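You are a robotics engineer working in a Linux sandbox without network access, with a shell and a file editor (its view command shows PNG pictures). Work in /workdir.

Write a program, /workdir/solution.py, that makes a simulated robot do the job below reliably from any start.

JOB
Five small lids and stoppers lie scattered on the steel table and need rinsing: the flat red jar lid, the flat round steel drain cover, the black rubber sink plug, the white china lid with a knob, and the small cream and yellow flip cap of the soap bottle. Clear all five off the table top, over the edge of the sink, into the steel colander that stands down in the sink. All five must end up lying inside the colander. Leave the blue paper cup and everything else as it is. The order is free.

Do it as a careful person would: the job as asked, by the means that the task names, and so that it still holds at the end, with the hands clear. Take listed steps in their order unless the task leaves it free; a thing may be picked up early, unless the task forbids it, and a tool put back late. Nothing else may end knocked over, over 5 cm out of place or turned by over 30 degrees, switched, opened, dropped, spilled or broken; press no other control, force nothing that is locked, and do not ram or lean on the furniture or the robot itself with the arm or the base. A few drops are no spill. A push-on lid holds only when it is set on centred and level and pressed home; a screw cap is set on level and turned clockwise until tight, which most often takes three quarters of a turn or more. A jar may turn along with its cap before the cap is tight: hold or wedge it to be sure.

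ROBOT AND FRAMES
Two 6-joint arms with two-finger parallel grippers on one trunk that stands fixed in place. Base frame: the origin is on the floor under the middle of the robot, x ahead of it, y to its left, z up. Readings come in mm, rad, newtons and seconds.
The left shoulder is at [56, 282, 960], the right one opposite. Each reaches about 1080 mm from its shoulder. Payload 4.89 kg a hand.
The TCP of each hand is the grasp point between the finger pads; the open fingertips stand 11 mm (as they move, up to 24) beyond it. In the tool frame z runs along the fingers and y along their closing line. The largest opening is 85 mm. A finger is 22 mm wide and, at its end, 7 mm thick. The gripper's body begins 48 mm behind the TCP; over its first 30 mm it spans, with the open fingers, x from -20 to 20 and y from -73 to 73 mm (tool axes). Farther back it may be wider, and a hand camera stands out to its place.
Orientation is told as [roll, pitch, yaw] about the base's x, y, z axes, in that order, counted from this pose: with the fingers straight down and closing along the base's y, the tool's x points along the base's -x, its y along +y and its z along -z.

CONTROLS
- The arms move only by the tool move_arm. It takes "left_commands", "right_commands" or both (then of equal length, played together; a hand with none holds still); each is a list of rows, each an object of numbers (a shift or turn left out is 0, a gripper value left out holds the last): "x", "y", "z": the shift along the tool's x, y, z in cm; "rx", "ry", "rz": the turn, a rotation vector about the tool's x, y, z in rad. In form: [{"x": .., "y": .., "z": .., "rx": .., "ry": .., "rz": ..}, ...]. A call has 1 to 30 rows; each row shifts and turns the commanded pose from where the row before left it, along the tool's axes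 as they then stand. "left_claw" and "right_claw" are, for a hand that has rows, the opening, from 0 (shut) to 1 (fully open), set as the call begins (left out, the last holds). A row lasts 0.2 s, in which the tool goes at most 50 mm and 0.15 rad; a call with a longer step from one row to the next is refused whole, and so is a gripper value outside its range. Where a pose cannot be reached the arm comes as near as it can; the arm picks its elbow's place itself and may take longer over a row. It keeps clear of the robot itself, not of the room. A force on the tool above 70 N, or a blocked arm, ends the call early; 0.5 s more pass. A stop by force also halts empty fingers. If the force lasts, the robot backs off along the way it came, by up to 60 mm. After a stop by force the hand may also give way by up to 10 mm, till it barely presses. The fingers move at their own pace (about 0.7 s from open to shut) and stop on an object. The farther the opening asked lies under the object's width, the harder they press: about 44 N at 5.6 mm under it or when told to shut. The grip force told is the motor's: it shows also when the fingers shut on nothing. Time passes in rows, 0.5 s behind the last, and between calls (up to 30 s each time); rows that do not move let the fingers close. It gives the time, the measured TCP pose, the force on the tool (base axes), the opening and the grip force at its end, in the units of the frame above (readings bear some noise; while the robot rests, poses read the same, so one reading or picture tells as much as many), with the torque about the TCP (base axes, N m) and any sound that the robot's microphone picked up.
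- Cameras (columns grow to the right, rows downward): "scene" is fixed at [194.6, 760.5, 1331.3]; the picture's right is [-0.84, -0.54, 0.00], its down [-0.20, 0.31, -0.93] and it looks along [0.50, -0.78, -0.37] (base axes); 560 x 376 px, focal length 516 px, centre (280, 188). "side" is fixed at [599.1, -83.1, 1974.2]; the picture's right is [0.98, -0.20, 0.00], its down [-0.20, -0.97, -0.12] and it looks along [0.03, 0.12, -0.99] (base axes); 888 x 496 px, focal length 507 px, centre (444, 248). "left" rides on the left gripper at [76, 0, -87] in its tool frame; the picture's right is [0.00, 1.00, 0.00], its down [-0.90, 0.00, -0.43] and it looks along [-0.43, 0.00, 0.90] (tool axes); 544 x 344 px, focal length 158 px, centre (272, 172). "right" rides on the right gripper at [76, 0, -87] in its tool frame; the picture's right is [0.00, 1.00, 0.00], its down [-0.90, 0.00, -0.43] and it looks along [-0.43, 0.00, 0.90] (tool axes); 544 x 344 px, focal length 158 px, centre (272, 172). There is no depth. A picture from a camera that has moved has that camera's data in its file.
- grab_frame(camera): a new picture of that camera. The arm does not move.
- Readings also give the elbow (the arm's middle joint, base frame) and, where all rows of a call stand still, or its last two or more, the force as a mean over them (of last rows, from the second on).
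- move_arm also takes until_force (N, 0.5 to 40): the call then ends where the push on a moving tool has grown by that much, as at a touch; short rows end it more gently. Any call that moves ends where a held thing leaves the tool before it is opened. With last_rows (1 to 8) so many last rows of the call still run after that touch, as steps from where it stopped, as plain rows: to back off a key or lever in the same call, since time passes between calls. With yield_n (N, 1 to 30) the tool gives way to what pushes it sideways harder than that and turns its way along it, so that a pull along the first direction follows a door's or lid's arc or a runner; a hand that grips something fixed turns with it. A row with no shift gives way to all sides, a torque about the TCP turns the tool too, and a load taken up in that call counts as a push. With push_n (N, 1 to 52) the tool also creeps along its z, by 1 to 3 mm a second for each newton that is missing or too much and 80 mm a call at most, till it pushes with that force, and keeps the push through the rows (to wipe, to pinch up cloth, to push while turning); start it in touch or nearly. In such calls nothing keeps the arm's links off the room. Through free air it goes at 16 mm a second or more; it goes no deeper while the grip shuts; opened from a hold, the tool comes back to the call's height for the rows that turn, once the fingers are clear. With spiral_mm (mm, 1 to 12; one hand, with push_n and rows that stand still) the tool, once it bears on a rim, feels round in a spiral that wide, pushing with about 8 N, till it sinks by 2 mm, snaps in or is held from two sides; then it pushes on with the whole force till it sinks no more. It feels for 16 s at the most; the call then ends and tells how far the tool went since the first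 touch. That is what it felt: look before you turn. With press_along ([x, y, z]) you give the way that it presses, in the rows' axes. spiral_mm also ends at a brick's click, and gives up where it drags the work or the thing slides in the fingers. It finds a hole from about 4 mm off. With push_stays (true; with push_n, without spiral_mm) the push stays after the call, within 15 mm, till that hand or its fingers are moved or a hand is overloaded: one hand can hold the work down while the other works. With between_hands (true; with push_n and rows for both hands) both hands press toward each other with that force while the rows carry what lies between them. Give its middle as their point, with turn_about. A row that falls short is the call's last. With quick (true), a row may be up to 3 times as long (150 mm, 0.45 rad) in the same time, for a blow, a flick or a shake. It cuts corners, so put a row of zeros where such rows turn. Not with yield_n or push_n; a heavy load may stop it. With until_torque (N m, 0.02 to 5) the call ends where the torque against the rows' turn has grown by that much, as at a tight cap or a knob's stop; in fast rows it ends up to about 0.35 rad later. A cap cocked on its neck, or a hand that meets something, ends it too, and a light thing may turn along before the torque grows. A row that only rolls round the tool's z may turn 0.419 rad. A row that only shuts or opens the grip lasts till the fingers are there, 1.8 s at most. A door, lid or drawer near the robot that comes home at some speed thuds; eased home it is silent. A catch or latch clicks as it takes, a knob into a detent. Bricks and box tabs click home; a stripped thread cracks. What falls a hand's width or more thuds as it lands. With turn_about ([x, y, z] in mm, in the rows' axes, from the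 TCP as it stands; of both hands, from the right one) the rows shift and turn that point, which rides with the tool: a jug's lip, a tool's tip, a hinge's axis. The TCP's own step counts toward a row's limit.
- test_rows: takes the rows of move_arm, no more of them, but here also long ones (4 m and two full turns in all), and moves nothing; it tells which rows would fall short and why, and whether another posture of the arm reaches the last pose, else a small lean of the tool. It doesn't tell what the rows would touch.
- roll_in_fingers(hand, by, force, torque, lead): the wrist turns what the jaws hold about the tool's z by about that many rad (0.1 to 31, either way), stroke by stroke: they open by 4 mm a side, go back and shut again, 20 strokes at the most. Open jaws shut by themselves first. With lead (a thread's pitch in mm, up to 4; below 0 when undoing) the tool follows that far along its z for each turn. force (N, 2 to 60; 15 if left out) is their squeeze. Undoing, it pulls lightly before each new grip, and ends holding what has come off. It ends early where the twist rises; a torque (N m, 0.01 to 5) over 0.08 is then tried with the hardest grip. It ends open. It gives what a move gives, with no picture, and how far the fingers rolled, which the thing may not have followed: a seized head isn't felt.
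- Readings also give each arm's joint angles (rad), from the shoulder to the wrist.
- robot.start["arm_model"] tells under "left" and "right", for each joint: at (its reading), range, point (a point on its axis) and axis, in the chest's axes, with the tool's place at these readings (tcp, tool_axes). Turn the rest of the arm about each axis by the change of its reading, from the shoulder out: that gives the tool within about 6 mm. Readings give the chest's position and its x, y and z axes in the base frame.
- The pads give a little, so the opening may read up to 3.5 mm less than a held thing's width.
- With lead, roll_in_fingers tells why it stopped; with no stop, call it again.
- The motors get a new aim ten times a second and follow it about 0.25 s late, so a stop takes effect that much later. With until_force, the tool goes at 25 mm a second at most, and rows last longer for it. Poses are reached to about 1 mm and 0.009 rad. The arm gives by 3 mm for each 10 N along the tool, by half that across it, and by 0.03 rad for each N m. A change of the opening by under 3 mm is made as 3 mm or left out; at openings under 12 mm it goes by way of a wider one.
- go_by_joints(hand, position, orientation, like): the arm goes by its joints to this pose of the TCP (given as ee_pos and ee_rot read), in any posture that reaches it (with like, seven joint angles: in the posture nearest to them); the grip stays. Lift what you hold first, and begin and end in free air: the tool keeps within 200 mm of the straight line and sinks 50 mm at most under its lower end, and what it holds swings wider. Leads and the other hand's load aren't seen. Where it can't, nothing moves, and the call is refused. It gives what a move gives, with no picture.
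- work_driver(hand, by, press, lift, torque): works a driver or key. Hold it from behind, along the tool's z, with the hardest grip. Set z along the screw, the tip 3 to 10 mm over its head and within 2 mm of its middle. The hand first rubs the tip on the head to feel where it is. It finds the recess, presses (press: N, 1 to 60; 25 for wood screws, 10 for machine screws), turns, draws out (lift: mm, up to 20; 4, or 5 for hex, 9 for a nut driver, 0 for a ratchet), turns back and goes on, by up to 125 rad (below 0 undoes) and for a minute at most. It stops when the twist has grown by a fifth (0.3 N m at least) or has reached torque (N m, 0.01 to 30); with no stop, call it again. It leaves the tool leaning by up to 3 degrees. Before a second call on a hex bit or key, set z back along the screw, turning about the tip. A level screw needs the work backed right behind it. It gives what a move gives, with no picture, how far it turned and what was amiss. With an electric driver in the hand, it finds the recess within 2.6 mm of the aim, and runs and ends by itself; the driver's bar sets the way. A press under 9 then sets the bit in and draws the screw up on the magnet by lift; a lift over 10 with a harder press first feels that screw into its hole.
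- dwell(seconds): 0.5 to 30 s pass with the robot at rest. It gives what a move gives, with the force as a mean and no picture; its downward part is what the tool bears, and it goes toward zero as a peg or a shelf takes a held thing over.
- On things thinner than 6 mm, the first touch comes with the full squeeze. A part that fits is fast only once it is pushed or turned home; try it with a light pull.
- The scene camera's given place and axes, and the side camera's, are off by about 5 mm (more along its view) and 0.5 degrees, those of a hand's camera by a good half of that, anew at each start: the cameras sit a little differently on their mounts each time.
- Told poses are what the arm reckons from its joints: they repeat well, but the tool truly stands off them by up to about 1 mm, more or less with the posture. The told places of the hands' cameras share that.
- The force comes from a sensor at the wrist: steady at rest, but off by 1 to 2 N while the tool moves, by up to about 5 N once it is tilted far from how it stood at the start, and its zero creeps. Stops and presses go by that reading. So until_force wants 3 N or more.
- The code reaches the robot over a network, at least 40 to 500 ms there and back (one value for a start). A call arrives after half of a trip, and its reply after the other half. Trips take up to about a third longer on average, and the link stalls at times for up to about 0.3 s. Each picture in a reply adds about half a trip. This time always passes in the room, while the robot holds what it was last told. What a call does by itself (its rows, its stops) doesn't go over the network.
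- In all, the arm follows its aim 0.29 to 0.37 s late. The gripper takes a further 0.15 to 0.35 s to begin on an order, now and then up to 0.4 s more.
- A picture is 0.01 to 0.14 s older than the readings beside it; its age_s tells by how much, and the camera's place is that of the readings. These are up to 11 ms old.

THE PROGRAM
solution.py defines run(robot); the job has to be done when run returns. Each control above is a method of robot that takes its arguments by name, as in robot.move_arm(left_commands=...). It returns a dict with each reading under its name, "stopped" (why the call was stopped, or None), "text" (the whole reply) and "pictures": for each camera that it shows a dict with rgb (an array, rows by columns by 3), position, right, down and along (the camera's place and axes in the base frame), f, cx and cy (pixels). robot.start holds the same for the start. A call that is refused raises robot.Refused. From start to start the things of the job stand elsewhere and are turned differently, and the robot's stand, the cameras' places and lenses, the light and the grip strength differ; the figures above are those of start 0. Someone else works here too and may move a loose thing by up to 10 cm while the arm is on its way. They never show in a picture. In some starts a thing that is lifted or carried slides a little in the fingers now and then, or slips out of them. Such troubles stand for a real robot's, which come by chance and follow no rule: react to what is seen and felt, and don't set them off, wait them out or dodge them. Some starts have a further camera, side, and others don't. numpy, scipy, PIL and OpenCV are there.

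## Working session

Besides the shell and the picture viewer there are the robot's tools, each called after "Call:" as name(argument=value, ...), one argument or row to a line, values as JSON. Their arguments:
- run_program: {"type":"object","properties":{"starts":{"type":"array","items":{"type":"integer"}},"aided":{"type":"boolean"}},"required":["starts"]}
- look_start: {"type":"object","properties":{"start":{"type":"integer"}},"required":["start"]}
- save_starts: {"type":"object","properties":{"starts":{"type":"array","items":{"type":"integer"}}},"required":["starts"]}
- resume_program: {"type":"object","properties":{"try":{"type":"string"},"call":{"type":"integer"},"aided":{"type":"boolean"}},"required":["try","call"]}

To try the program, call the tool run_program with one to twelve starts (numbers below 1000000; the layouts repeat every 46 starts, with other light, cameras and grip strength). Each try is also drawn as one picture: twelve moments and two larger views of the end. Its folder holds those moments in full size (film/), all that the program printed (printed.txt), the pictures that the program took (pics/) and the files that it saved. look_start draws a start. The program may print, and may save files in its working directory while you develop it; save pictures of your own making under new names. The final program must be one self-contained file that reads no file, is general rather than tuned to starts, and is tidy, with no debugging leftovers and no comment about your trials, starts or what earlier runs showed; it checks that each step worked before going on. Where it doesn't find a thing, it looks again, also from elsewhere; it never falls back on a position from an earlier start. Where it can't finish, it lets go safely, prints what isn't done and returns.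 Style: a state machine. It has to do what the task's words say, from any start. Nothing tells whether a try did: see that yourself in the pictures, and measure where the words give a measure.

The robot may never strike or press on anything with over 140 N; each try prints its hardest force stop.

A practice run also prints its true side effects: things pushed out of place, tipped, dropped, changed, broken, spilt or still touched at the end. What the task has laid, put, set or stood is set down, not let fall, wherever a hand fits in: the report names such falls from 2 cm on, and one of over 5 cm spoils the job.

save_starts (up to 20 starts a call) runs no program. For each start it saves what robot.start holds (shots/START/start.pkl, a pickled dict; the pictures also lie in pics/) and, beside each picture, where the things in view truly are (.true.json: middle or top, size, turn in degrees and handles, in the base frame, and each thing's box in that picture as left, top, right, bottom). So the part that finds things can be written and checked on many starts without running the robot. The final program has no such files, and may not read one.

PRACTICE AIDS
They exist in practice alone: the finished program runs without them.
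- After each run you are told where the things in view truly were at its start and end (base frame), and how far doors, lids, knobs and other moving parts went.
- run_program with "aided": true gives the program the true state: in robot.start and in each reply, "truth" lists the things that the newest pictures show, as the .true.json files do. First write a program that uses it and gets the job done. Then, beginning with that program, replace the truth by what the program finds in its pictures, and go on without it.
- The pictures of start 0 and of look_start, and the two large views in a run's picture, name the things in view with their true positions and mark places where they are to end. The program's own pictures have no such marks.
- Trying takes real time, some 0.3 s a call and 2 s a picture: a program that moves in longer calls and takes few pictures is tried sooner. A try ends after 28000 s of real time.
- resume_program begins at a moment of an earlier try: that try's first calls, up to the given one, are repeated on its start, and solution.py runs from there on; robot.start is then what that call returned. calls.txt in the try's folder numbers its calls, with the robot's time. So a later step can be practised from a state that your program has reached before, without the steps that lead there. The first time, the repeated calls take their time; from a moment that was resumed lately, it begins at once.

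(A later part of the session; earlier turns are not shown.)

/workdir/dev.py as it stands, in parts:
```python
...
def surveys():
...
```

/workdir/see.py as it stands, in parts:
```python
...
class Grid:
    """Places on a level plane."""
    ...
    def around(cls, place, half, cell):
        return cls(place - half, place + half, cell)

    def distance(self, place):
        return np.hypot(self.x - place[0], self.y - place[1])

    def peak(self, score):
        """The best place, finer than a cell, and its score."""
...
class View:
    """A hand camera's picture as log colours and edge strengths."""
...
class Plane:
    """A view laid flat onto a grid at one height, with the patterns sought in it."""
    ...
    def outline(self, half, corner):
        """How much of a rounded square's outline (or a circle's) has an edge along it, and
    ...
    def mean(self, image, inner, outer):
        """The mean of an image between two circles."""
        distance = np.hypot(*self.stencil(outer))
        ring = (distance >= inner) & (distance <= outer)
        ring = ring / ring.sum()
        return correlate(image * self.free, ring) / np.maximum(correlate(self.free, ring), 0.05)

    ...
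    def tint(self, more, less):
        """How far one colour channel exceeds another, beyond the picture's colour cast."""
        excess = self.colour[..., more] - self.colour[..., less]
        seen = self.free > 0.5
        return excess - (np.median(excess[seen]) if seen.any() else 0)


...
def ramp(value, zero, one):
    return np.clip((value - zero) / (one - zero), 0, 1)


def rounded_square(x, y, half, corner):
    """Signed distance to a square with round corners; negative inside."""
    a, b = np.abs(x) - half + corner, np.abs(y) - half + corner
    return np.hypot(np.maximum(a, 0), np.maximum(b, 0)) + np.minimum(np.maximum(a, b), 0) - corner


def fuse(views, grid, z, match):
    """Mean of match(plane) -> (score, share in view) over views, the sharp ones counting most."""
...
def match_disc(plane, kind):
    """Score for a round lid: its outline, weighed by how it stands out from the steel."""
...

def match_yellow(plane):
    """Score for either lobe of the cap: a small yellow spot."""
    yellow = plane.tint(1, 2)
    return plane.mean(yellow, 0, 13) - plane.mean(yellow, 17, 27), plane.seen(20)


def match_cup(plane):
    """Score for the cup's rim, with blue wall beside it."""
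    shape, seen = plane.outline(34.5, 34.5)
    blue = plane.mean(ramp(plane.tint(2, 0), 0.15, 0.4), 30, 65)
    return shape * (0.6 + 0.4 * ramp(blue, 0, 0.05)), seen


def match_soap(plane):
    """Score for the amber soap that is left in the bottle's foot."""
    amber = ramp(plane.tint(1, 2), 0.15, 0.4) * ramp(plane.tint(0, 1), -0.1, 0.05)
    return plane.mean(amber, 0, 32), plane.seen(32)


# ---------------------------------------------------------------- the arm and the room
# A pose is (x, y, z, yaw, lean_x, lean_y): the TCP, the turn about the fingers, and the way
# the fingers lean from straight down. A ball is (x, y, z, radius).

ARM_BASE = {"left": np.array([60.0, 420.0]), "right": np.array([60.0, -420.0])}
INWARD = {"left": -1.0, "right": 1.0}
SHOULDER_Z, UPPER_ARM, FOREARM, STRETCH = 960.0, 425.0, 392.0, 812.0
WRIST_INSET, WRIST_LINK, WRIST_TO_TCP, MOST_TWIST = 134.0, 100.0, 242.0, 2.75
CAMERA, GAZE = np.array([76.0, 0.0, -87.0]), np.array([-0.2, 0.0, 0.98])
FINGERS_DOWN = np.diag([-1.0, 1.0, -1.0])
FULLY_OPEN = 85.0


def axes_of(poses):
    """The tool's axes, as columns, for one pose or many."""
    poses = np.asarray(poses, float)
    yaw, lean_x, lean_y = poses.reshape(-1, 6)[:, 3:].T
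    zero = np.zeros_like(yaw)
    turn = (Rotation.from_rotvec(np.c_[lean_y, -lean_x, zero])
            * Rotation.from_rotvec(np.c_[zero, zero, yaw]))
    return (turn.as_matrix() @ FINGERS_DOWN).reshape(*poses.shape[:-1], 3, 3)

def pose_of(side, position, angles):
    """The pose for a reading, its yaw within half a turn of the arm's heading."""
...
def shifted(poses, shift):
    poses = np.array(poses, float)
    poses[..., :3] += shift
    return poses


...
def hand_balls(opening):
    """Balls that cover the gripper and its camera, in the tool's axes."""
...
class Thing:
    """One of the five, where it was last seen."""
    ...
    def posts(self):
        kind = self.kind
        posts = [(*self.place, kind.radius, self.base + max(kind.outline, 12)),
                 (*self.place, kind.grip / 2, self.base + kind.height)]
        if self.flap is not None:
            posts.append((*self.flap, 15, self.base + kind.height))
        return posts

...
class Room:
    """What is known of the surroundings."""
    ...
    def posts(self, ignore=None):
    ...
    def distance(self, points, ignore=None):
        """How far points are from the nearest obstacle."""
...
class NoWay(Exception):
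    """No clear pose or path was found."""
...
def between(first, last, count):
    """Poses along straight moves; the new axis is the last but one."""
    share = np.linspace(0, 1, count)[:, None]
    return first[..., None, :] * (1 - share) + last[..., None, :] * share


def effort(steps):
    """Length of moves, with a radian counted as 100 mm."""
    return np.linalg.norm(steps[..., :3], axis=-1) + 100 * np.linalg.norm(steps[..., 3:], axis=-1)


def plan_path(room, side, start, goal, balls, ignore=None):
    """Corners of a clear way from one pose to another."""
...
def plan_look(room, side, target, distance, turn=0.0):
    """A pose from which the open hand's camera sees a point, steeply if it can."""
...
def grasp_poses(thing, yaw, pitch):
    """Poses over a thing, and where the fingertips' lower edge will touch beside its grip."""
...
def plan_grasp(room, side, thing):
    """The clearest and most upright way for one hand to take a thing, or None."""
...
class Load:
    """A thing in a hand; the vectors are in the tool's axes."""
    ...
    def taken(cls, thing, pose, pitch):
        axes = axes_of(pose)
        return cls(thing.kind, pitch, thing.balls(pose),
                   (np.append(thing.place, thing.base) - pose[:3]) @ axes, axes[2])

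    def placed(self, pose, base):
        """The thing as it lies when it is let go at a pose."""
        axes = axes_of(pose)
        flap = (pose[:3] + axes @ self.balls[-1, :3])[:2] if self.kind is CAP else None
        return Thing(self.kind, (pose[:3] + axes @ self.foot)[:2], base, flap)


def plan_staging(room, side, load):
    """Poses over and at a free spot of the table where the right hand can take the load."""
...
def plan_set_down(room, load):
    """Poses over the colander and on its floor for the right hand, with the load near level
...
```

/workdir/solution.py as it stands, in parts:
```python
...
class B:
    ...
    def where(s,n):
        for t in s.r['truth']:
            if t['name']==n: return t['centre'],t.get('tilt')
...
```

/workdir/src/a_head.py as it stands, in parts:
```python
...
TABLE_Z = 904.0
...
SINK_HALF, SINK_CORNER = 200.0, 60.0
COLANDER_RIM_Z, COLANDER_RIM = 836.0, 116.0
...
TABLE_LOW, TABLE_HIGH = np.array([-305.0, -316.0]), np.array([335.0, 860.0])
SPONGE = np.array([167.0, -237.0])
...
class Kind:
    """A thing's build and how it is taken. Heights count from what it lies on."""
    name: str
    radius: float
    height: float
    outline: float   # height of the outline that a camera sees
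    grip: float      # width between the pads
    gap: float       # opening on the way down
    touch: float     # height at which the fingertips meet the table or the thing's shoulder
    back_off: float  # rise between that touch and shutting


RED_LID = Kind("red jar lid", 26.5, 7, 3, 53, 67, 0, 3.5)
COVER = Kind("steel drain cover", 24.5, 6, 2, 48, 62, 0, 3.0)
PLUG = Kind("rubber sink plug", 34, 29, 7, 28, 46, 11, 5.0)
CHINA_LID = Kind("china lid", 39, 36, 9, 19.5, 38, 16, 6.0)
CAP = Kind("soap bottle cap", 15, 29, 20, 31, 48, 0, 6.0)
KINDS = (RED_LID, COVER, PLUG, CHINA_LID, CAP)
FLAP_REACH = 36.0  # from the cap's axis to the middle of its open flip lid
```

```bash
cd /workdir && python3 - <<'EOF'
s=open('src/b_see.py').read()
s=s[:s.index('def match_yellow(plane):')]
s+='''def match_yellow(plane):
    """Score for either lobe of the cap: a small yellow spot."""
    yellow = np.maximum(plane.tint(1, 2), 0)
    return plane.mean(yellow, 0, 13) - plane.mean(yellow, 17, 27), plane.seen(20)


def match_cup(plane):
    """Score for the cup's rim, with blue wall beside it."""
    shape, seen = plane.outline(34.5, 34.5)
    blue = plane.mean(ramp(plane.tint(2, 0), 0.15, 0.4), 30, 65)
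    return shape * (0.6 + 0.4 * ramp(blue, 0, 0.05)), seen


def best_place(grid, score, least, allowed=True):
    place, value = grid.peak(np.where(allowed, score, -1))
    return place if value >= least else None


def find_sink(views):
    grid = Grid((350, -750), (1250, 200), 3)
    score = fuse(views, grid, TABLE_Z, lambda plane: plane.outline(SINK_HALF, SINK_CORNER))
    return best_place(grid, score, 0.45)


def find_colander(views, sink):
    grid = Grid.around(sink, 240, 2)
    score = fuse(views, grid, COLANDER_RIM_Z,
                 lambda plane: plane.outline(COLANDER_RIM, COLANDER_RIM))
    return best_place(grid, score, 0.45, grid.distance(sink) < 130)


def find_bottle(views, sink):
    """The clear bottle is found by the amber soap in its foot."""
    grid = Grid(sink + TABLE_LOW - 90, sink + (420, 420), 4)
    x, y = grid.x - sink[0], grid.y - sink[1]
    table = ((x > TABLE_LOW[0]) & (y > TABLE_LOW[1])
             & ((np.abs(x - SPONGE[0]) > 70) | (np.abs(y - SPONGE[1]) > 60)))
    total = weights = 0
    for view in views:
        plane = Plane(view, grid, TABLE_Z + 7)
        amber = ramp(plane.tint(1, 2), 0.2, 0.45) * ramp(plane.tint(0, 1), -0.1, 0.05)
        share = cv2.GaussianBlur((amber * plane.free * table).astype("f4"), (0, 0), 22 / grid.cell)
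        weight = ramp(plane.seen(40), 0.4, 0.9)
        total, weights = total + weight * np.sqrt(np.maximum(share, 0)), weights + weight
    beside_sink = rounded_square(x, y, SINK_HALF, SINK_CORNER) > 20
    return best_place(grid, total / (weights + 0.5), 0.28, table & beside_sink & (y < 250))


def find_cup(views, grid):
    return best_place(grid, fuse(views, grid, TABLE_Z + 84, match_cup), 0.38)


def find_thing(views, grid, kind, base, allowed):
    """The thing of this kind among the allowed places of a grid, or None."""
    z = base + kind.outline
    if kind is not CAP:
        score = fuse(views, grid, z, lambda plane: match_disc(plane, kind))
        place = best_place(grid, score, kind.least_score, allowed)
        return None if place is None else Thing(kind, place, base)
    score = 5 * fuse(views, grid, z, match_yellow)
    flap = best_place(grid, score, kind.least_score, allowed)
    if flap is None:
        return None
    body = best_place(grid, score, 0.4 * kind.least_score,
                      np.abs(grid.distance(flap) - FLAP_REACH) < 10)
    if body is None:
        return None
    return Thing(kind, body, base, body + FLAP_REACH * (flap - body) / np.linalg.norm(flap - body))

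'''
open('src/b_see.py','w').write(s)
s=open('src/a_head.py').read()
s=s.replace('''    back_off: float  # rise between that touch and shutting
''','''    back_off: float  # rise between that touch and shutting
    least_score: float
''').replace('0, 3.5)','0, 3.5, 0.5)').replace('0, 3.0)','0, 3.0, 0.33)').replace('11, 5.0)','11, 5.0, 0.55)').replace('16, 6.0)','16, 6.0, 0.42)').replace('0, 6.0)','0, 6.0, 0.4)')
open('src/a_head.py','w').write(s)
EOF
cat > src/d_job.py <<'EOF'

# ---------------------------------------------------------------- moving

class Bumped(Exception):
    """A move through free air was stopped."""


class Slipped(Exception):
    """The load has left the fingers."""


class Hand:
    """One arm with its gripper and camera. Every move starts from the measured pose."""

    def __init__(self, robot, side):
        self.robot, self.side = robot, side
        self.load = None
        self.note(robot.start)
        self.opening = self.width

    def note(self, reply):
        self.pose = pose_of(self.side, reply[f"{self.side}_ee_pos"], reply[f"{self.side}_ee_rot"])
        self.width = reply[f"{self.side}_width"]

    def balls(self):
        if self.load is None:
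            return hand_balls(self.opening)
        return np.vstack([hand_balls(self.width), self.load.balls])

    def send(self, rows, **options):
        """Play rows; tells whether they were stopped."""
        reply = self.robot.move_arm(**{f"{self.side}_commands": rows}, **options)
        self.note(reply)
        if self.load is not None:
            if reply["stopped"]:
                self.note(self.robot.dwell(seconds=0.5))
            if self.width < 0.4 * self.load.kind.grip:
                raise Slipped()
        return bool(reply["stopped"])

    def slide(self, goal, stride, **options):
        """Go straight to a pose; tells whether the move was stopped."""
        change = goal - self.pose
        turn = abs(change[3]) + np.linalg.norm(change[4:])
        count = int(max(np.linalg.norm(change[:3]) / stride, turn / 0.14)) + 1
        poses = between(self.pose, goal, count + 1)
        axes = axes_of(poses)
        shifts = np.einsum("ni,nij->nj", np.diff(poses[:, :3], axis=0), axes[:-1]) / 10
        turns = Rotation.from_matrix(axes[:-1].transpose(0, 2, 1) @ axes[1:]).as_rotvec()
        rows = [dict(zip(("x", "y", "z", "rx", "ry", "rz"), row))
                for row in np.c_[shifts, turns].tolist()]
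        return any(self.send(rows[i:i + 30], **options) for i in range(0, count, 30))

    def go(self, goal, stride=40):
        if self.slide(goal, stride):
            raise Bumped("a move was stopped")

    def feel(self, goal):
        """Go slowly toward a pose; tells whether something was touched."""
        return self.slide(goal, 4, until_force=4)

    def set_opening(self, opening):
        if abs(opening - self.opening) > 1:
            self.opening = opening
            self.send([{"z": 0.0}], **{f"{self.side}_claw": opening / FULLY_OPEN})

    def look(self):
        picture = self.robot.grab_frame(camera=self.side)["pictures"][self.side]
        return View(picture, laden=self.load is not None)


# ---------------------------------------------------------------- the job

PARKED = {"left": np.array([540, 590, 1200, 0.4, 0, 0]),
          "right": np.array([480, -300, 1225, 0, 0, 0])}
# High poses of the right hand from which the sink and what stands round it can be seen.
LOOKOUTS = np.array([(470, -130, 1225, 0, 0, 0), (600, -150, 1225, 0, 0, 0),
                     (720, -100, 1200, -0.6, 0.16, -0.12), (680, -280, 1225, 0, 0.2, 0),
                     (520, -300, 1225, 0, 0.2, 0)])
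MORE_LOOKOUTS = np.array([(560, -450, 1225, 0.5, 0.2, 0.1), (620, 20, 1225, -0.9, 0.15, -0.25),
                          (640, -200, 1260, 0, 0.35, 0)])
# Points of the table, from the middle of the sink, that the left hand looks at.
TABLE_POINTS = np.array([(-170, 640), (130, 620), (-20, 480), (130, 330), (-170, 320)])
MOST_PITCH_TO_CARRY = 0.31
MOST_TRIES, MOST_SEARCHES = 9, 4


class State(Enum):
    FIND_SINK = auto()
    SEARCH = auto()
    CHOOSE = auto()
    APPROACH = auto()
    GRASP = auto()
    BRING_NEARER = auto()
    CARRY = auto()
    SET_DOWN = auto()
    RECOVER = auto()
    BACK_OUT = auto()
    FINISH = auto()
    DONE = auto()


class Job:
    """Each state has a method of its name, which does the step and returns the next state."""

    def __init__(self, robot):
        self.robot = robot
        self.hands = {side: Hand(robot, side) for side in ("left", "right")}
        self.hand = self.hands["right"]
        self.room = None
        self.kind = self.grasp_plan = self.entry = self.floor = None
        self.tries = dict.fromkeys(KINDS, 0)
        self.searches = 0
        self.checked = False

    def run(self):
        state = State.FIND_SINK
        while state is not State.DONE:
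            state = self.step(state)

    def step(self, state):
        try:
            return getattr(self, state.name.lower())()
        except Slipped:
            return State.RECOVER
        except (NoWay, Bumped, self.robot.Refused) as trouble:
            print(f"{state.name}: {trouble}")
            return State.DONE if state is State.FINISH else State.FINISH

    # ---- shared steps

    def travel(self, goal, ignore=None):
        hand = self.hand
        for corner in plan_path(self.room, hand.side, hand.pose, goal, hand.balls(), ignore):
            if effort(corner - hand.pose) > 1:
                hand.go(corner)

    def use(self, side):
        """Work with this hand from now on, with the other out of the way."""
        if side != self.hand.side:
            self.travel(PARKED[self.hand.side])
            self.hand = self.hands[side]

    def look_at(self, point, distance, turn=0.0):
        self.hand.set_opening(FULLY_OPEN)
        self.travel(plan_look(self.room, self.hand.side, point, distance, turn))
        return self.hand.look()

    def free_table(self, grid, kind):
        """Where on the table a thing may lie, given all else that is known."""
        room = self.room
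        x, y = grid.x - room.sink[0], grid.y - room.sink[1]
        free = ((x > TABLE_LOW[0]) & (x < TABLE_HIGH[0]) & (y > TABLE_LOW[1])
                & (rounded_square(x, y, SINK_HALF, SINK_CORNER) > 0))
        for post in room.posts(kind):
            free &= grid.distance(post[:2]) > post[2]
        return free

    # ---- states

    def find_sink(self):
        """Find the sink, the colander and the bottle from above them all."""
        left, right = self.hands["left"], self.hands["right"]
        for hand in (left, right):
            hand.set_opening(FULLY_OPEN)
            hand.go(shifted(hand.pose, (0, 0, PARKED[hand.side][2] - hand.pose[2])))
        left.go(PARKED["left"])
        views = []
        for lookouts in (LOOKOUTS, MORE_LOOKOUTS):
            for pose in lookouts:
                right.go(pose)
                views.append(right.look())
            sink = find_sink(views)
            if sink is not None:
                self.room = room = Room(sink)
                room.colander, room.bottle = find_colander(views, sink), find_bottle(views, sink)
                if room.colander is not None and room.bottle is not None:
                    break
        if self.room is None or self.room.colander is None:
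            print("The sink with the colander was not found.")
            return State.FINISH
        return State.SEARCH

    def search(self):
        """Look over the table, each time from other places, for the cup and the things."""
        room = self.room
        self.use("left")
        turn = (0, -0.6, 0.6)[self.searches % 3]
        self.searches += 1
        views = [self.look_at(np.append(room.sink + point, TABLE_Z), 290, turn)
                 for point in TABLE_POINTS]
        grid = Grid(room.sink + (-350, 150), room.sink + (380, 880), 2)
        cup = find_cup(views, grid)
        room.cup = room.cup if cup is None else cup
        room.things = {}
        for kind in (RED_LID, PLUG, CHINA_LID, CAP, COVER):
            if kind not in room.contents:
                thing = find_thing(views, grid, kind, TABLE_Z, self.free_table(grid, kind))
                if thing is not None:
                    room.things[kind] = thing
        return State.CHOOSE

    def best_grasp(self, thing):
        """The right hand's grasp if it is fit to carry with, else the better of the two."""
        right, left = (plan_grasp(self.room, side, thing) for side in ("right", "left"))
        if right is not None and abs(right.pitch) < MOST_PITCH_TO_CARRY:
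            return right
        return min(filter(None, (left, right)), key=lambda grasp: grasp.cost, default=None)

    def choose(self):
        """Take the flat things first, so that they lie lowest, unless another is in the way."""
        room = self.room
        wanted = [kind for kind in KINDS
                  if kind not in room.contents and self.tries[kind] < MOST_TRIES]
        known = [room.things[kind] for kind in wanted if kind in room.things]
        cap = room.things.get(CAP)
        if cap is not None:
            known.sort(key=lambda thing: thing is not cap and
                       np.linalg.norm(thing.place - cap.flap) < thing.kind.radius + 30)
        for thing in known:
            self.kind, self.grasp_plan = thing.kind, self.best_grasp(thing)
            if self.grasp_plan is not None:
                self.tries[thing.kind] += 1
                return State.APPROACH
        return State.SEARCH if wanted and self.searches < MOST_SEARCHES else State.FINISH

    def approach(self):
        """Hover over the thing and see where it is now."""
        room, kind = self.room, self.kind
        self.use(self.grasp_plan.side)
        self.hand.set_opening(FULLY_OPEN)
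        self.travel(self.grasp_plan.hover)
        last = room.things.pop(kind)
        grid = Grid.around(last.place, 190, 1.25)
        free = self.free_table(grid, kind) & (grid.distance(last.place) < 135)
        thing = find_thing([self.hand.look()], grid, kind, last.base, free)
        if thing is None:
            self.hand.go(shifted(self.hand.pose, -50 * axes_of(self.hand.pose)[:, 2]))
            views = [self.look_at(np.append(last.place, last.base), 240, turn) for turn in (0, 0.7)]
            thing = find_thing(views, grid, kind, last.base, free)
            if thing is not None:
                room.things[kind] = thing
            return State.CHOOSE
        room.things[kind] = thing
        return State.GRASP if np.linalg.norm(thing.place - last.place) < 14 else State.CHOOSE

    def grasp(self):
        """Feel down beside the thing's grip, shut, lift, and check that it is held."""
        hand, kind, plan = self.hand, self.kind, self.grasp_plan
        thing = self.room.things[kind]
        (hover,), (touch,) = grasp_poses(thing, plan.hover[3:4], np.array([plan.pitch]))
        hand.set_opening(kind.gap)
        hand.go(hover)
        hand.feel(touch + (touch - hover) * 7 / (hover[2] - touch[2]))
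        if hand.pose[2] < touch[2] + 4.5:
            hand.go(shifted(hand.pose, (0, 0, kind.back_off)))
            hand.set_opening(0)
            if abs(hand.width - kind.grip) < 5:
                hand.load = Load.taken(self.room.things.pop(kind), hand.pose, plan.pitch)
                hand.go(shifted(hover, (0, 0, 8)), 12)
                fit = hand.side == "right" and abs(plan.pitch) < MOST_PITCH_TO_CARRY
                return State.CARRY if fit else State.BRING_NEARER
            hand.set_opening(kind.gap)
        hand.go(hover, 20)
        return State.CHOOSE

    def let_go(self):
        """Open the fingers no wider than they need to come clear."""
        load, self.hand.load = self.hand.load, None
        self.hand.set_opening(load.kind.gap)

    def bring_nearer(self):
        """Set the load down on the table where the right hand can take it upright."""
        hand, load = self.hand, self.hand.load
        over, spot = plan_staging(self.room, hand.side, load)
        self.travel(over)
        hand.go(shifted(spot, (0, 0, 18)), 15)
        hand.feel(shifted(spot, (0, 0, -10)))
        self.room.things[load.kind] = load.placed(hand.pose, TABLE_Z)
        self.let_go()
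        hand.go(shifted(over, (0, 0, 10)), 20)
        return State.CHOOSE

    def carry(self):
        """Bring the load over the colander and see that the colander is where it was."""
        room = self.room
        for _ in range(4):
            self.entry, self.floor = plan_set_down(room, self.hand.load)
            self.travel(self.entry)
            colander = find_colander([self.hand.look()], room.sink)
            if colander is None:
                break
            moved = np.linalg.norm(colander - room.colander)
            if moved < 10:
                return State.SET_DOWN
            room.colander = colander
        raise NoWay("the colander is not in sight")

    def set_down(self):
        """Lower the load till it bears on the colander or on what lies in it, and let go."""
        hand, room, load = self.hand, self.room, self.hand.load
        below = self.floor + (self.floor - self.entry) * 12 / (self.entry[2] - self.floor[2])
        touched = hand.feel(below)
        if not touched or hand.pose[2] > self.floor[2] + 48:
            hand.go(self.entry, 20)
            raise NoWay("the colander's floor was not felt")
        room.contents[load.kind] = load.placed(shifted(hand.pose, (*-room.colander, 0)), 0)
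        self.let_go()
        hand.go(self.entry, 20)
        return State.CHOOSE

    def recover(self):
        self.hand.load = None
        print("slipped", self.kind.name, self.hand.pose)
        return State.FINISH

    def finish(self):
        """Take both hands clear and tell what is left."""
        done = {} if self.room is None else self.room.contents
        left_over = [kind.name for kind in KINDS if kind not in done]
        print("Not in the colander: " + ", ".join(left_over) if left_over
              else "All five lie in the colander.")
        if self.room is not None:
            self.travel(PARKED[self.hand.side])
        return State.DONE


def run(robot):
    Job(robot).run()
EOF
cat > hooks.py <<'EOF'

# ================= dev hooks
import pickle as _pk, time as _tm
_NAMES={RED_LID:'red jar lid',COVER:'steel drain cover',PLUG:'sink plug',CHINA_LID:'sugar bowl lid',CAP:'soap bottle cap'}
np.set_printoptions(precision=2,suppress=True,linewidth=200)
class _Spy:
    def __init__(s,robot): s.r=robot; s.start=robot.start; s.Refused=robot.Refused; s.log=[]; s.T={}; s.state=''; s.n=0; s.clock=0; s.job=None; s.see(robot.start)
    def see(s,r):
        for t in r.get('truth',[]): s.T[t['name']]=t
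    def __getattr__(s,name):
        def call(**kw):
            r=getattr(s.r,name)(**kw); s.n+=1; s.see(r); s.clock=r.get('clock',s.clock)
            if r.get('stopped') and 'as much as' not in r['stopped']: print('   STOP',s.n,r['stopped'][:200])
            if name=='grab_frame':
                j=s.job; s.log.append(dict(n=s.n,state=s.state,kind=j.kind.name if j.kind else None,laden=j.hand.load is not None,pic=list(r['pictures'].values())[0],truth=dict(s.T),now=[t['name'] for t in r.get('truth',[])],pose=j.hand.pose,side=kw['camera'],sink=None if j.room is None else j.room.sink))
            return r
        return call
def _err(spy,name,p):
    if p is None: return 'NONE'
    t=spy.T.get(name); return str(np.round(p).astype(int))+('' if t is None else 'e%s'%np.round(p-t['centre'][:2]).astype(int))
def run(robot):
    spy=_Spy(robot); job=Job(spy); spy.job=job; state=State.FIND_SINK; t0=_tm.process_time()
    try:
        while state is not State.DONE:
            spy.state=state.name; n0=spy.n; nxt=job.step(state); r=job.room; h=job.hand; k=job.kind; x=''
            if state is State.FIND_SINK and r: x='sink %s col %s bottle %s'%(np.round(r.sink),_err(spy,'colander',r.colander),_err(spy,'dish soap bottle',r.bottle))
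            elif state is State.SEARCH: x='cup %s '%_err(spy,'paper cup',r.cup)+' '.join(q.name[:5]+_err(spy,_NAMES[q],t.place) for q,t in r.things.items())
            elif state is State.CHOOSE and nxt is State.APPROACH: x='%s %s pitch %.2f yaw %.2f'%(k.name,job.grasp_plan.side,job.grasp_plan.pitch,job.grasp_plan.hover[3])
            elif state is State.APPROACH: x=_err(spy,_NAMES[k],r.things[k].place if k in r.things else None)
            elif state is State.CARRY: x='col %s floor %s'%(_err(spy,'colander',r.colander),job.floor)
            elif k is not None and _NAMES[k] in spy.T: t=spy.T[_NAMES[k]]; x='w %.1f true %s tilt %s'%(h.width,t['centre'],t.get('tilt'))
            else: x='w %.1f'%h.width
            print('%3d %3.0fs %-12s %s -> %s'%(n0,spy.clock,state.name,x,nxt.name)); state=nxt
    finally:
        print('cpu %.0f'%(_tm.process_time()-t0)); _pk.dump(spy.log,open('log.pkl','wb'))
EOF
cat > build.sh <<'EOF'
#!/bin/bash
cd /workdir; cat src/a_head.py src/b_see.py src/c_plan.py src/d_job.py > main.py; cp main.py see.py
if [ "$1" = final ]; then cp main.py solution.py; else cat main.py hooks.py > solution.py; fi
python3 -c "import solution" && wc -l solution.py
EOF
chmod +x build.sh; ./build.sh
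cat > t_all.py <<'EOF'
from dev import *; from see import *
S=surveys()
for i,s in S.items():
    V=[View(s['pics'][n]) for n in ('0right','R1','R2','R3','R4')]; T=s['truth']
    k=find_sink(V); c=find_colander(V,k); b=find_bottle(V,k)
    print(i,np.round(k-s['sink']-(5,1)),np.round(c-T['colander']['centre'][:2]),None if b is None else np.round(b-T['dish soap bottle']['centre'][:2]) if 'dish soap bottle' in T else b-k,end=' ; ')
EOF
python3 t_all.py
```

```text
1087 solution.py
1 [-5. -2.] [-0. -1.] [ 281.31040213 -262.2487234 ] ; 2 [ 1. -1.] [6. 1.] [14.  7.] ; 3 [5. 3.] [9. 2.] [-3. -2.] ; 4 [-1.  2.] [ 3. -2.] [-2. 16.] ; 5 [3. 1.] [10. -6.] [14. -6.] ; 6 [ 1. -0.] [ 5. -4.] [  5. -15.] ; 7 [ 3. -1.] [10. -3.] [  3. -19.] ; 8 [-1. -0.] [ 3. -5.] [9. 8.] ; 9 [-3.  1.] [-1. -4.] [ -6. -10.] ; 10 [-4.  1.] [-5. -6.] [-16. -10.] ; 11 [1. 5.] [11.  2.] [ 1. -7.] ; 12 [-3. -3.] [ 1. -6.] [6. 7.] ; 13 [-3.  5.] [-1.  0.] [-8. -5.] ; 14 [-1. -4.] [  1. -10.] [ -7. -11.] ; 15 [ 1. -1.] [ 6. -5.] [13. -6.] ; 16 [-1. -1.] [ 3. -4.] [  4. -10.] ; 17 [1. 1.] [ 6. -2.] [-5. -2.] ; 18 [-5. -1.] [ 2. -6.] [11. -4.] ; 19 [-1. -1.] [ 2. -4.] [  5. -13.] ; 20 [ 1. -2.] [ 8. -5.] [-2. 15.] ; 21 [ 0. -5.] [ 6. -5.] [-15.  -6.] ; 22 [-0.  6.] [5. 1.] [ 4. -4.] ; 23 [ 2. -2.] [2. 1.] [15. -5.] ; 24 [-2. -2.] [ 5. -5.] [  6. -17.] ; 25 [-2. -2.] [ 1. -4.] [-14.  -7.] ; 26 [-2. -4.] [ 4. -8.] [  7. -14.] ; 27 [ 2. -2.] [ 7. -6.] [ 8. -9.] ; 28 [ 1. -4.] [ 4. -8.] [11. -1.] ; 29 [-1. -4.] [ 4. -6.] [  2. -11.] ; 46 [ 2. -2.] [ 7. -5.] [10. 10.] ; 
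```

Call:
run_program(
  starts=[0],
  aided=true,
)

```text
start 0: the program ran to its end; ended at 140 s after 71 calls; force stops 0; side effects: none; picture: runs/008_start0/film.png
truly, at the start (base frame, mm): sink plug middle [722.0, 183.0, 918.0], turned 8.0 degrees; colander middle [774.0, -260.0, 775.0], turned 71.0 degrees; sugar bowl lid middle [616.0, 323.0, 922.0], turned 62.0 degrees; soap bottle cap middle [878.0, 50.0, 918.0], turned -90.0 degrees; red jar lid middle [618.0, 80.0, 907.0], turned -90.0 degrees; steel drain cover middle [868.0, 179.0, 907.0], turned -22.0 degrees; paper cup middle [818.0, 380.0, 947.0], turned -90.0 degrees
truly, at the end (base frame, mm): sink plug middle [722.0, 183.0, 918.0], turned 8.0 degrees; colander middle [775.0, -260.0, 775.0], turned 71.0 degrees; sugar bowl lid middle [616.0, 323.0, 922.0], turned 62.0 degrees; soap bottle cap middle [878.0, 50.0, 918.0], turned -90.0 degrees; red jar lid middle [807.0, -258.0, 738.0], turned -96.0 degrees; steel drain cover middle [761.0, -254.0, 742.0], turned 42.0 degrees; dish soap bottle middle [690.0, -553.0, 1029.0], turned 49.0 degrees; paper cup middle [818.0, 380.0, 947.0], turned -90.0 degrees
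truly, parts that move: tap spout turns from 0 (shut) to 140 (open) degrees: 0 at the start, 0 to 0 on the way, 0 at the end; soap bottle flip lid turns from 0 (shut) to 165 (open) degrees: 152 at the start, 152 to 152 on the way, 152 at the end; tap lever turns from 0 (shut) to 42 (open) degrees: 0 at the start, 0 to 0 on the way, 0 at the end; tap temperature knob turns from 0 (shut) to 90 (open) degrees: -0 at the start, -0 to -0 on the way, -0 at the end
  0  15s FIND_SINK    sink [ 741. -289.] col [ 777 -265]e[ 3 -5] bottle [ 686 -543]e[-4 10] -> SEARCH
 13  30s SEARCH       cup [815 381]e[-3  1] red j[615  80]e[-3  0] rubbe[720 184]e[-2  1] china[613 324]e[-3  1] soap [873  52]e[-5  2] steel[864 181]e[-4  2] -> CHOOSE
 24  30s CHOOSE       red jar lid right pitch 0.07 yaw 0.55 -> APPROACH
 24  42s APPROACH     [618  80]e[0 0] -> GRASP
 27  53s GRASP        w 53.3 true [616.0, 78.0, 941.0] tilt 1 -> CARRY
 33  56s CARRY        col [ 777 -265]e[ 3 -5] floor [ 805.77 -252.31  758.49    0.44    0.18   -0.02] -> SET_DOWN
 35  73s SET_DOWN     w 66.7 true [806.0, -255.0, 738.0] tilt 0 -> CHOOSE
 40  73s CHOOSE       steel drain cover left pitch 0.07 yaw -0.13 -> APPROACH
 40  84s APPROACH     [864 181]e[-4  2] -> GRASP
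 44  94s GRASP        w 48.5 true [865.0, 180.0, 940.0] tilt 0 -> BRING_NEARER
 50 105s BRING_NEARER w 61.9 true [590.0, 54.0, 907.0] tilt 0 -> CHOOSE
 56 105s CHOOSE       steel drain cover right pitch 0.07 yaw 0.55 -> APPROACH
 56 114s APPROACH     [589  54]e[-1  0] -> GRASP
 60 124s GRASP        w 48.0 true [588.0, 53.0, 940.0] tilt 1 -> CARRY
 66 128s CARRY        col [ 777 -265]e[ 2 -5] floor [ 753.01 -238.37  760.27    2.21   -0.      0.02] -> SET_DOWN
   STOP 69 stopped in row 28 (right hand): the held thing left the tool; the commanded pose is now the measured one
 68 136s SET_DOWN     w 0.0 true [761.0, -254.0, 742.0] tilt 9 -> RECOVER
slipped steel drain cover [ 749.9  -237.9   822.4     2.22   -0.      0.02]
 70 136s RECOVER      w 0.0 true [761.0, -254.0, 742.0] tilt 9 -> FINISH
Not in the colander: steel drain cover, rubber sink plug, china lid, soap bottle cap
 70 140s FINISH       w 0.0 true [761.0, -254.0, 742.0] tilt 9 -> DONE
cpu 10
```

View /workdir/runs/008_start0/film.png

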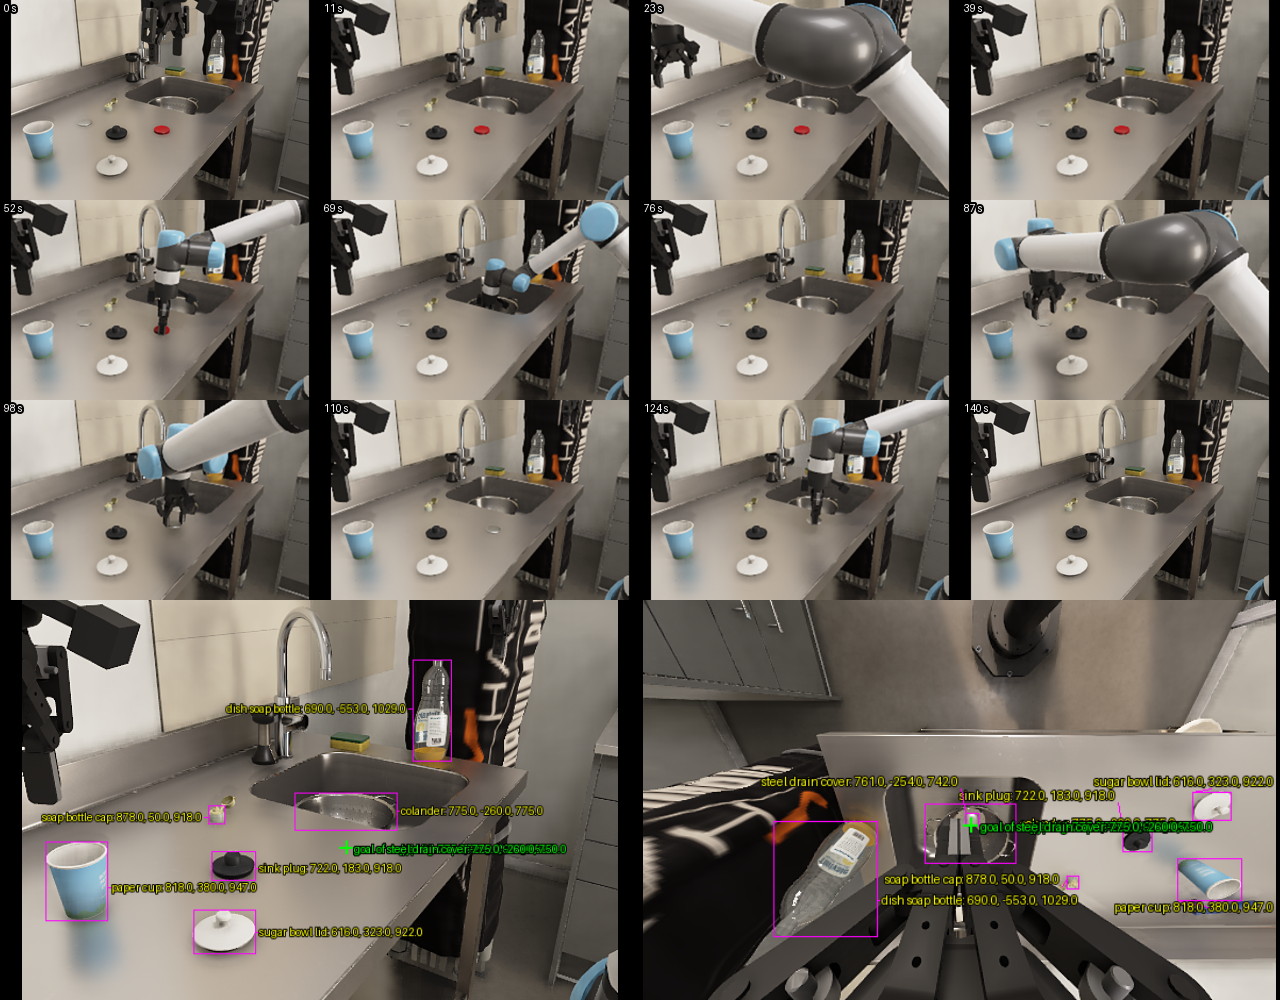

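```bash
cd /workdir && tail -25 runs/008_start0/calls.txt | cut -c1-200; ls runs/008_start0/pics
```

```text
47 89.8 s move_arm
48 90.9 s move_arm
49 93.0 s move_arm
50 94.5 s move_arm
51 97.1 s move_arm
52 98.4 s move_arm
53 100.5 s move_arm
54 101.7 s dwell
55 103.2 s move_arm
56 104.7 s move_arm
57 108.8 s move_arm
58 110.2 s move_arm
59 113.5 s move_arm
60 113.7 s grab_frame
61 115.7 s move_arm
62 116.8 s move_arm
63 119.4 s move_arm
64 120.5 s move_arm
65 122.6 s move_arm
66 124.1 s move_arm
67 128.2 s move_arm
68 128.4 s grab_frame
69 134.7 s move_arm
70 135.9 s dwell
71 140.0 s move_arm
000_left.json
000_left.png
000_right.json
000_right.png
000_scene.json
000_scene.png
000_side.json
000_side.png
006_right.json
006_right.png
008_right.json
008_right.png
011_right.json
011_right.png
013_right.json
013_right.png
015_right.json
015_right.png
019_left.json
019_left.png
022_left.json
022_left.png
024_left.json
024_left.png
026_left.json
026_left.png
029_left.json
029_left.png
033_right.json
033_right.png
043_right.json
043_right.png
056_left.json
056_left.png
077_right.json
077_right.png
087_right.json
087_right.png
```

```bash
cd /workdir && python3 - <<'EOF'
s=open('src/d_job.py').read()
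a=s.index('    def recover(self):'); b=s.index('    def finish(self):')
s=s[:a]+'''    def recover(self):
        hand, room = self.hand, self.room
        load, hand.load = hand.load, None
        fallen = load.placed(hand.pose, TABLE_Z)
        print("   SLIP", self.kind.name, hand.pose)
        over_colander = np.linalg.norm(fallen.place - room.colander) < 95
        if hand.pose[2] < ENTRY_Z - 5 and over_colander:
            hand.go(self.entry)
        self.travel(shifted(hand.pose, (-20, 0, 40)))
        over_sink = rounded_square(*(fallen.place - room.sink), SINK_HALF, SINK_CORNER) < 0
        point = np.append(fallen.place, COLANDER_RIM_Z if over_sink else TABLE_Z)
        views = [self.look_at(point, 240, turn) for turn in (0, 0.7)]
        if over_colander:
            room.contents[load.kind] = Thing(load.kind, fallen.place - room.colander, 0)
            return State.CHOOSE
        grid = Grid.around(fallen.place, 260, 1.5)
        thing = find_thing(views, grid, load.kind, TABLE_Z, self.free_table(grid, load.kind))
        if thing is not None:
            room.things[load.kind] = thing
        return State.CHOOSE

'''+s[b:]
open('src/d_job.py','w').write(s)
EOF
./build.sh
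cat > rep.py <<'EOF'
import sys,glob,re
run=sys.argv[1]; pat=sys.argv[2] if len(sys.argv)>2 else None
for d in sorted(glob.glob(f'runs/{int(run):03d}_start*'),key=lambda d:int(d.split('start')[1])):
    L=open(d+'/printed.txt').read().split('\n'); print('==',d,len(L))
    for i,l in enumerate(L):
        odd=re.search(r'STOP|SLIP|RECOVER|NONE|Not in|Error|Traceback|GRASP .*-> CHOOSE|APPROACH .*-> CHOOSE|^[A-Z_]+:|BACK_OUT|-> SEARCH',l) and 'FIND_SINK' not in l or 'NONE' in l
        if (pat and re.search(pat,l)) or (not pat and odd): print(l[:170])
EOF
```

```text
1103 solution.py
```

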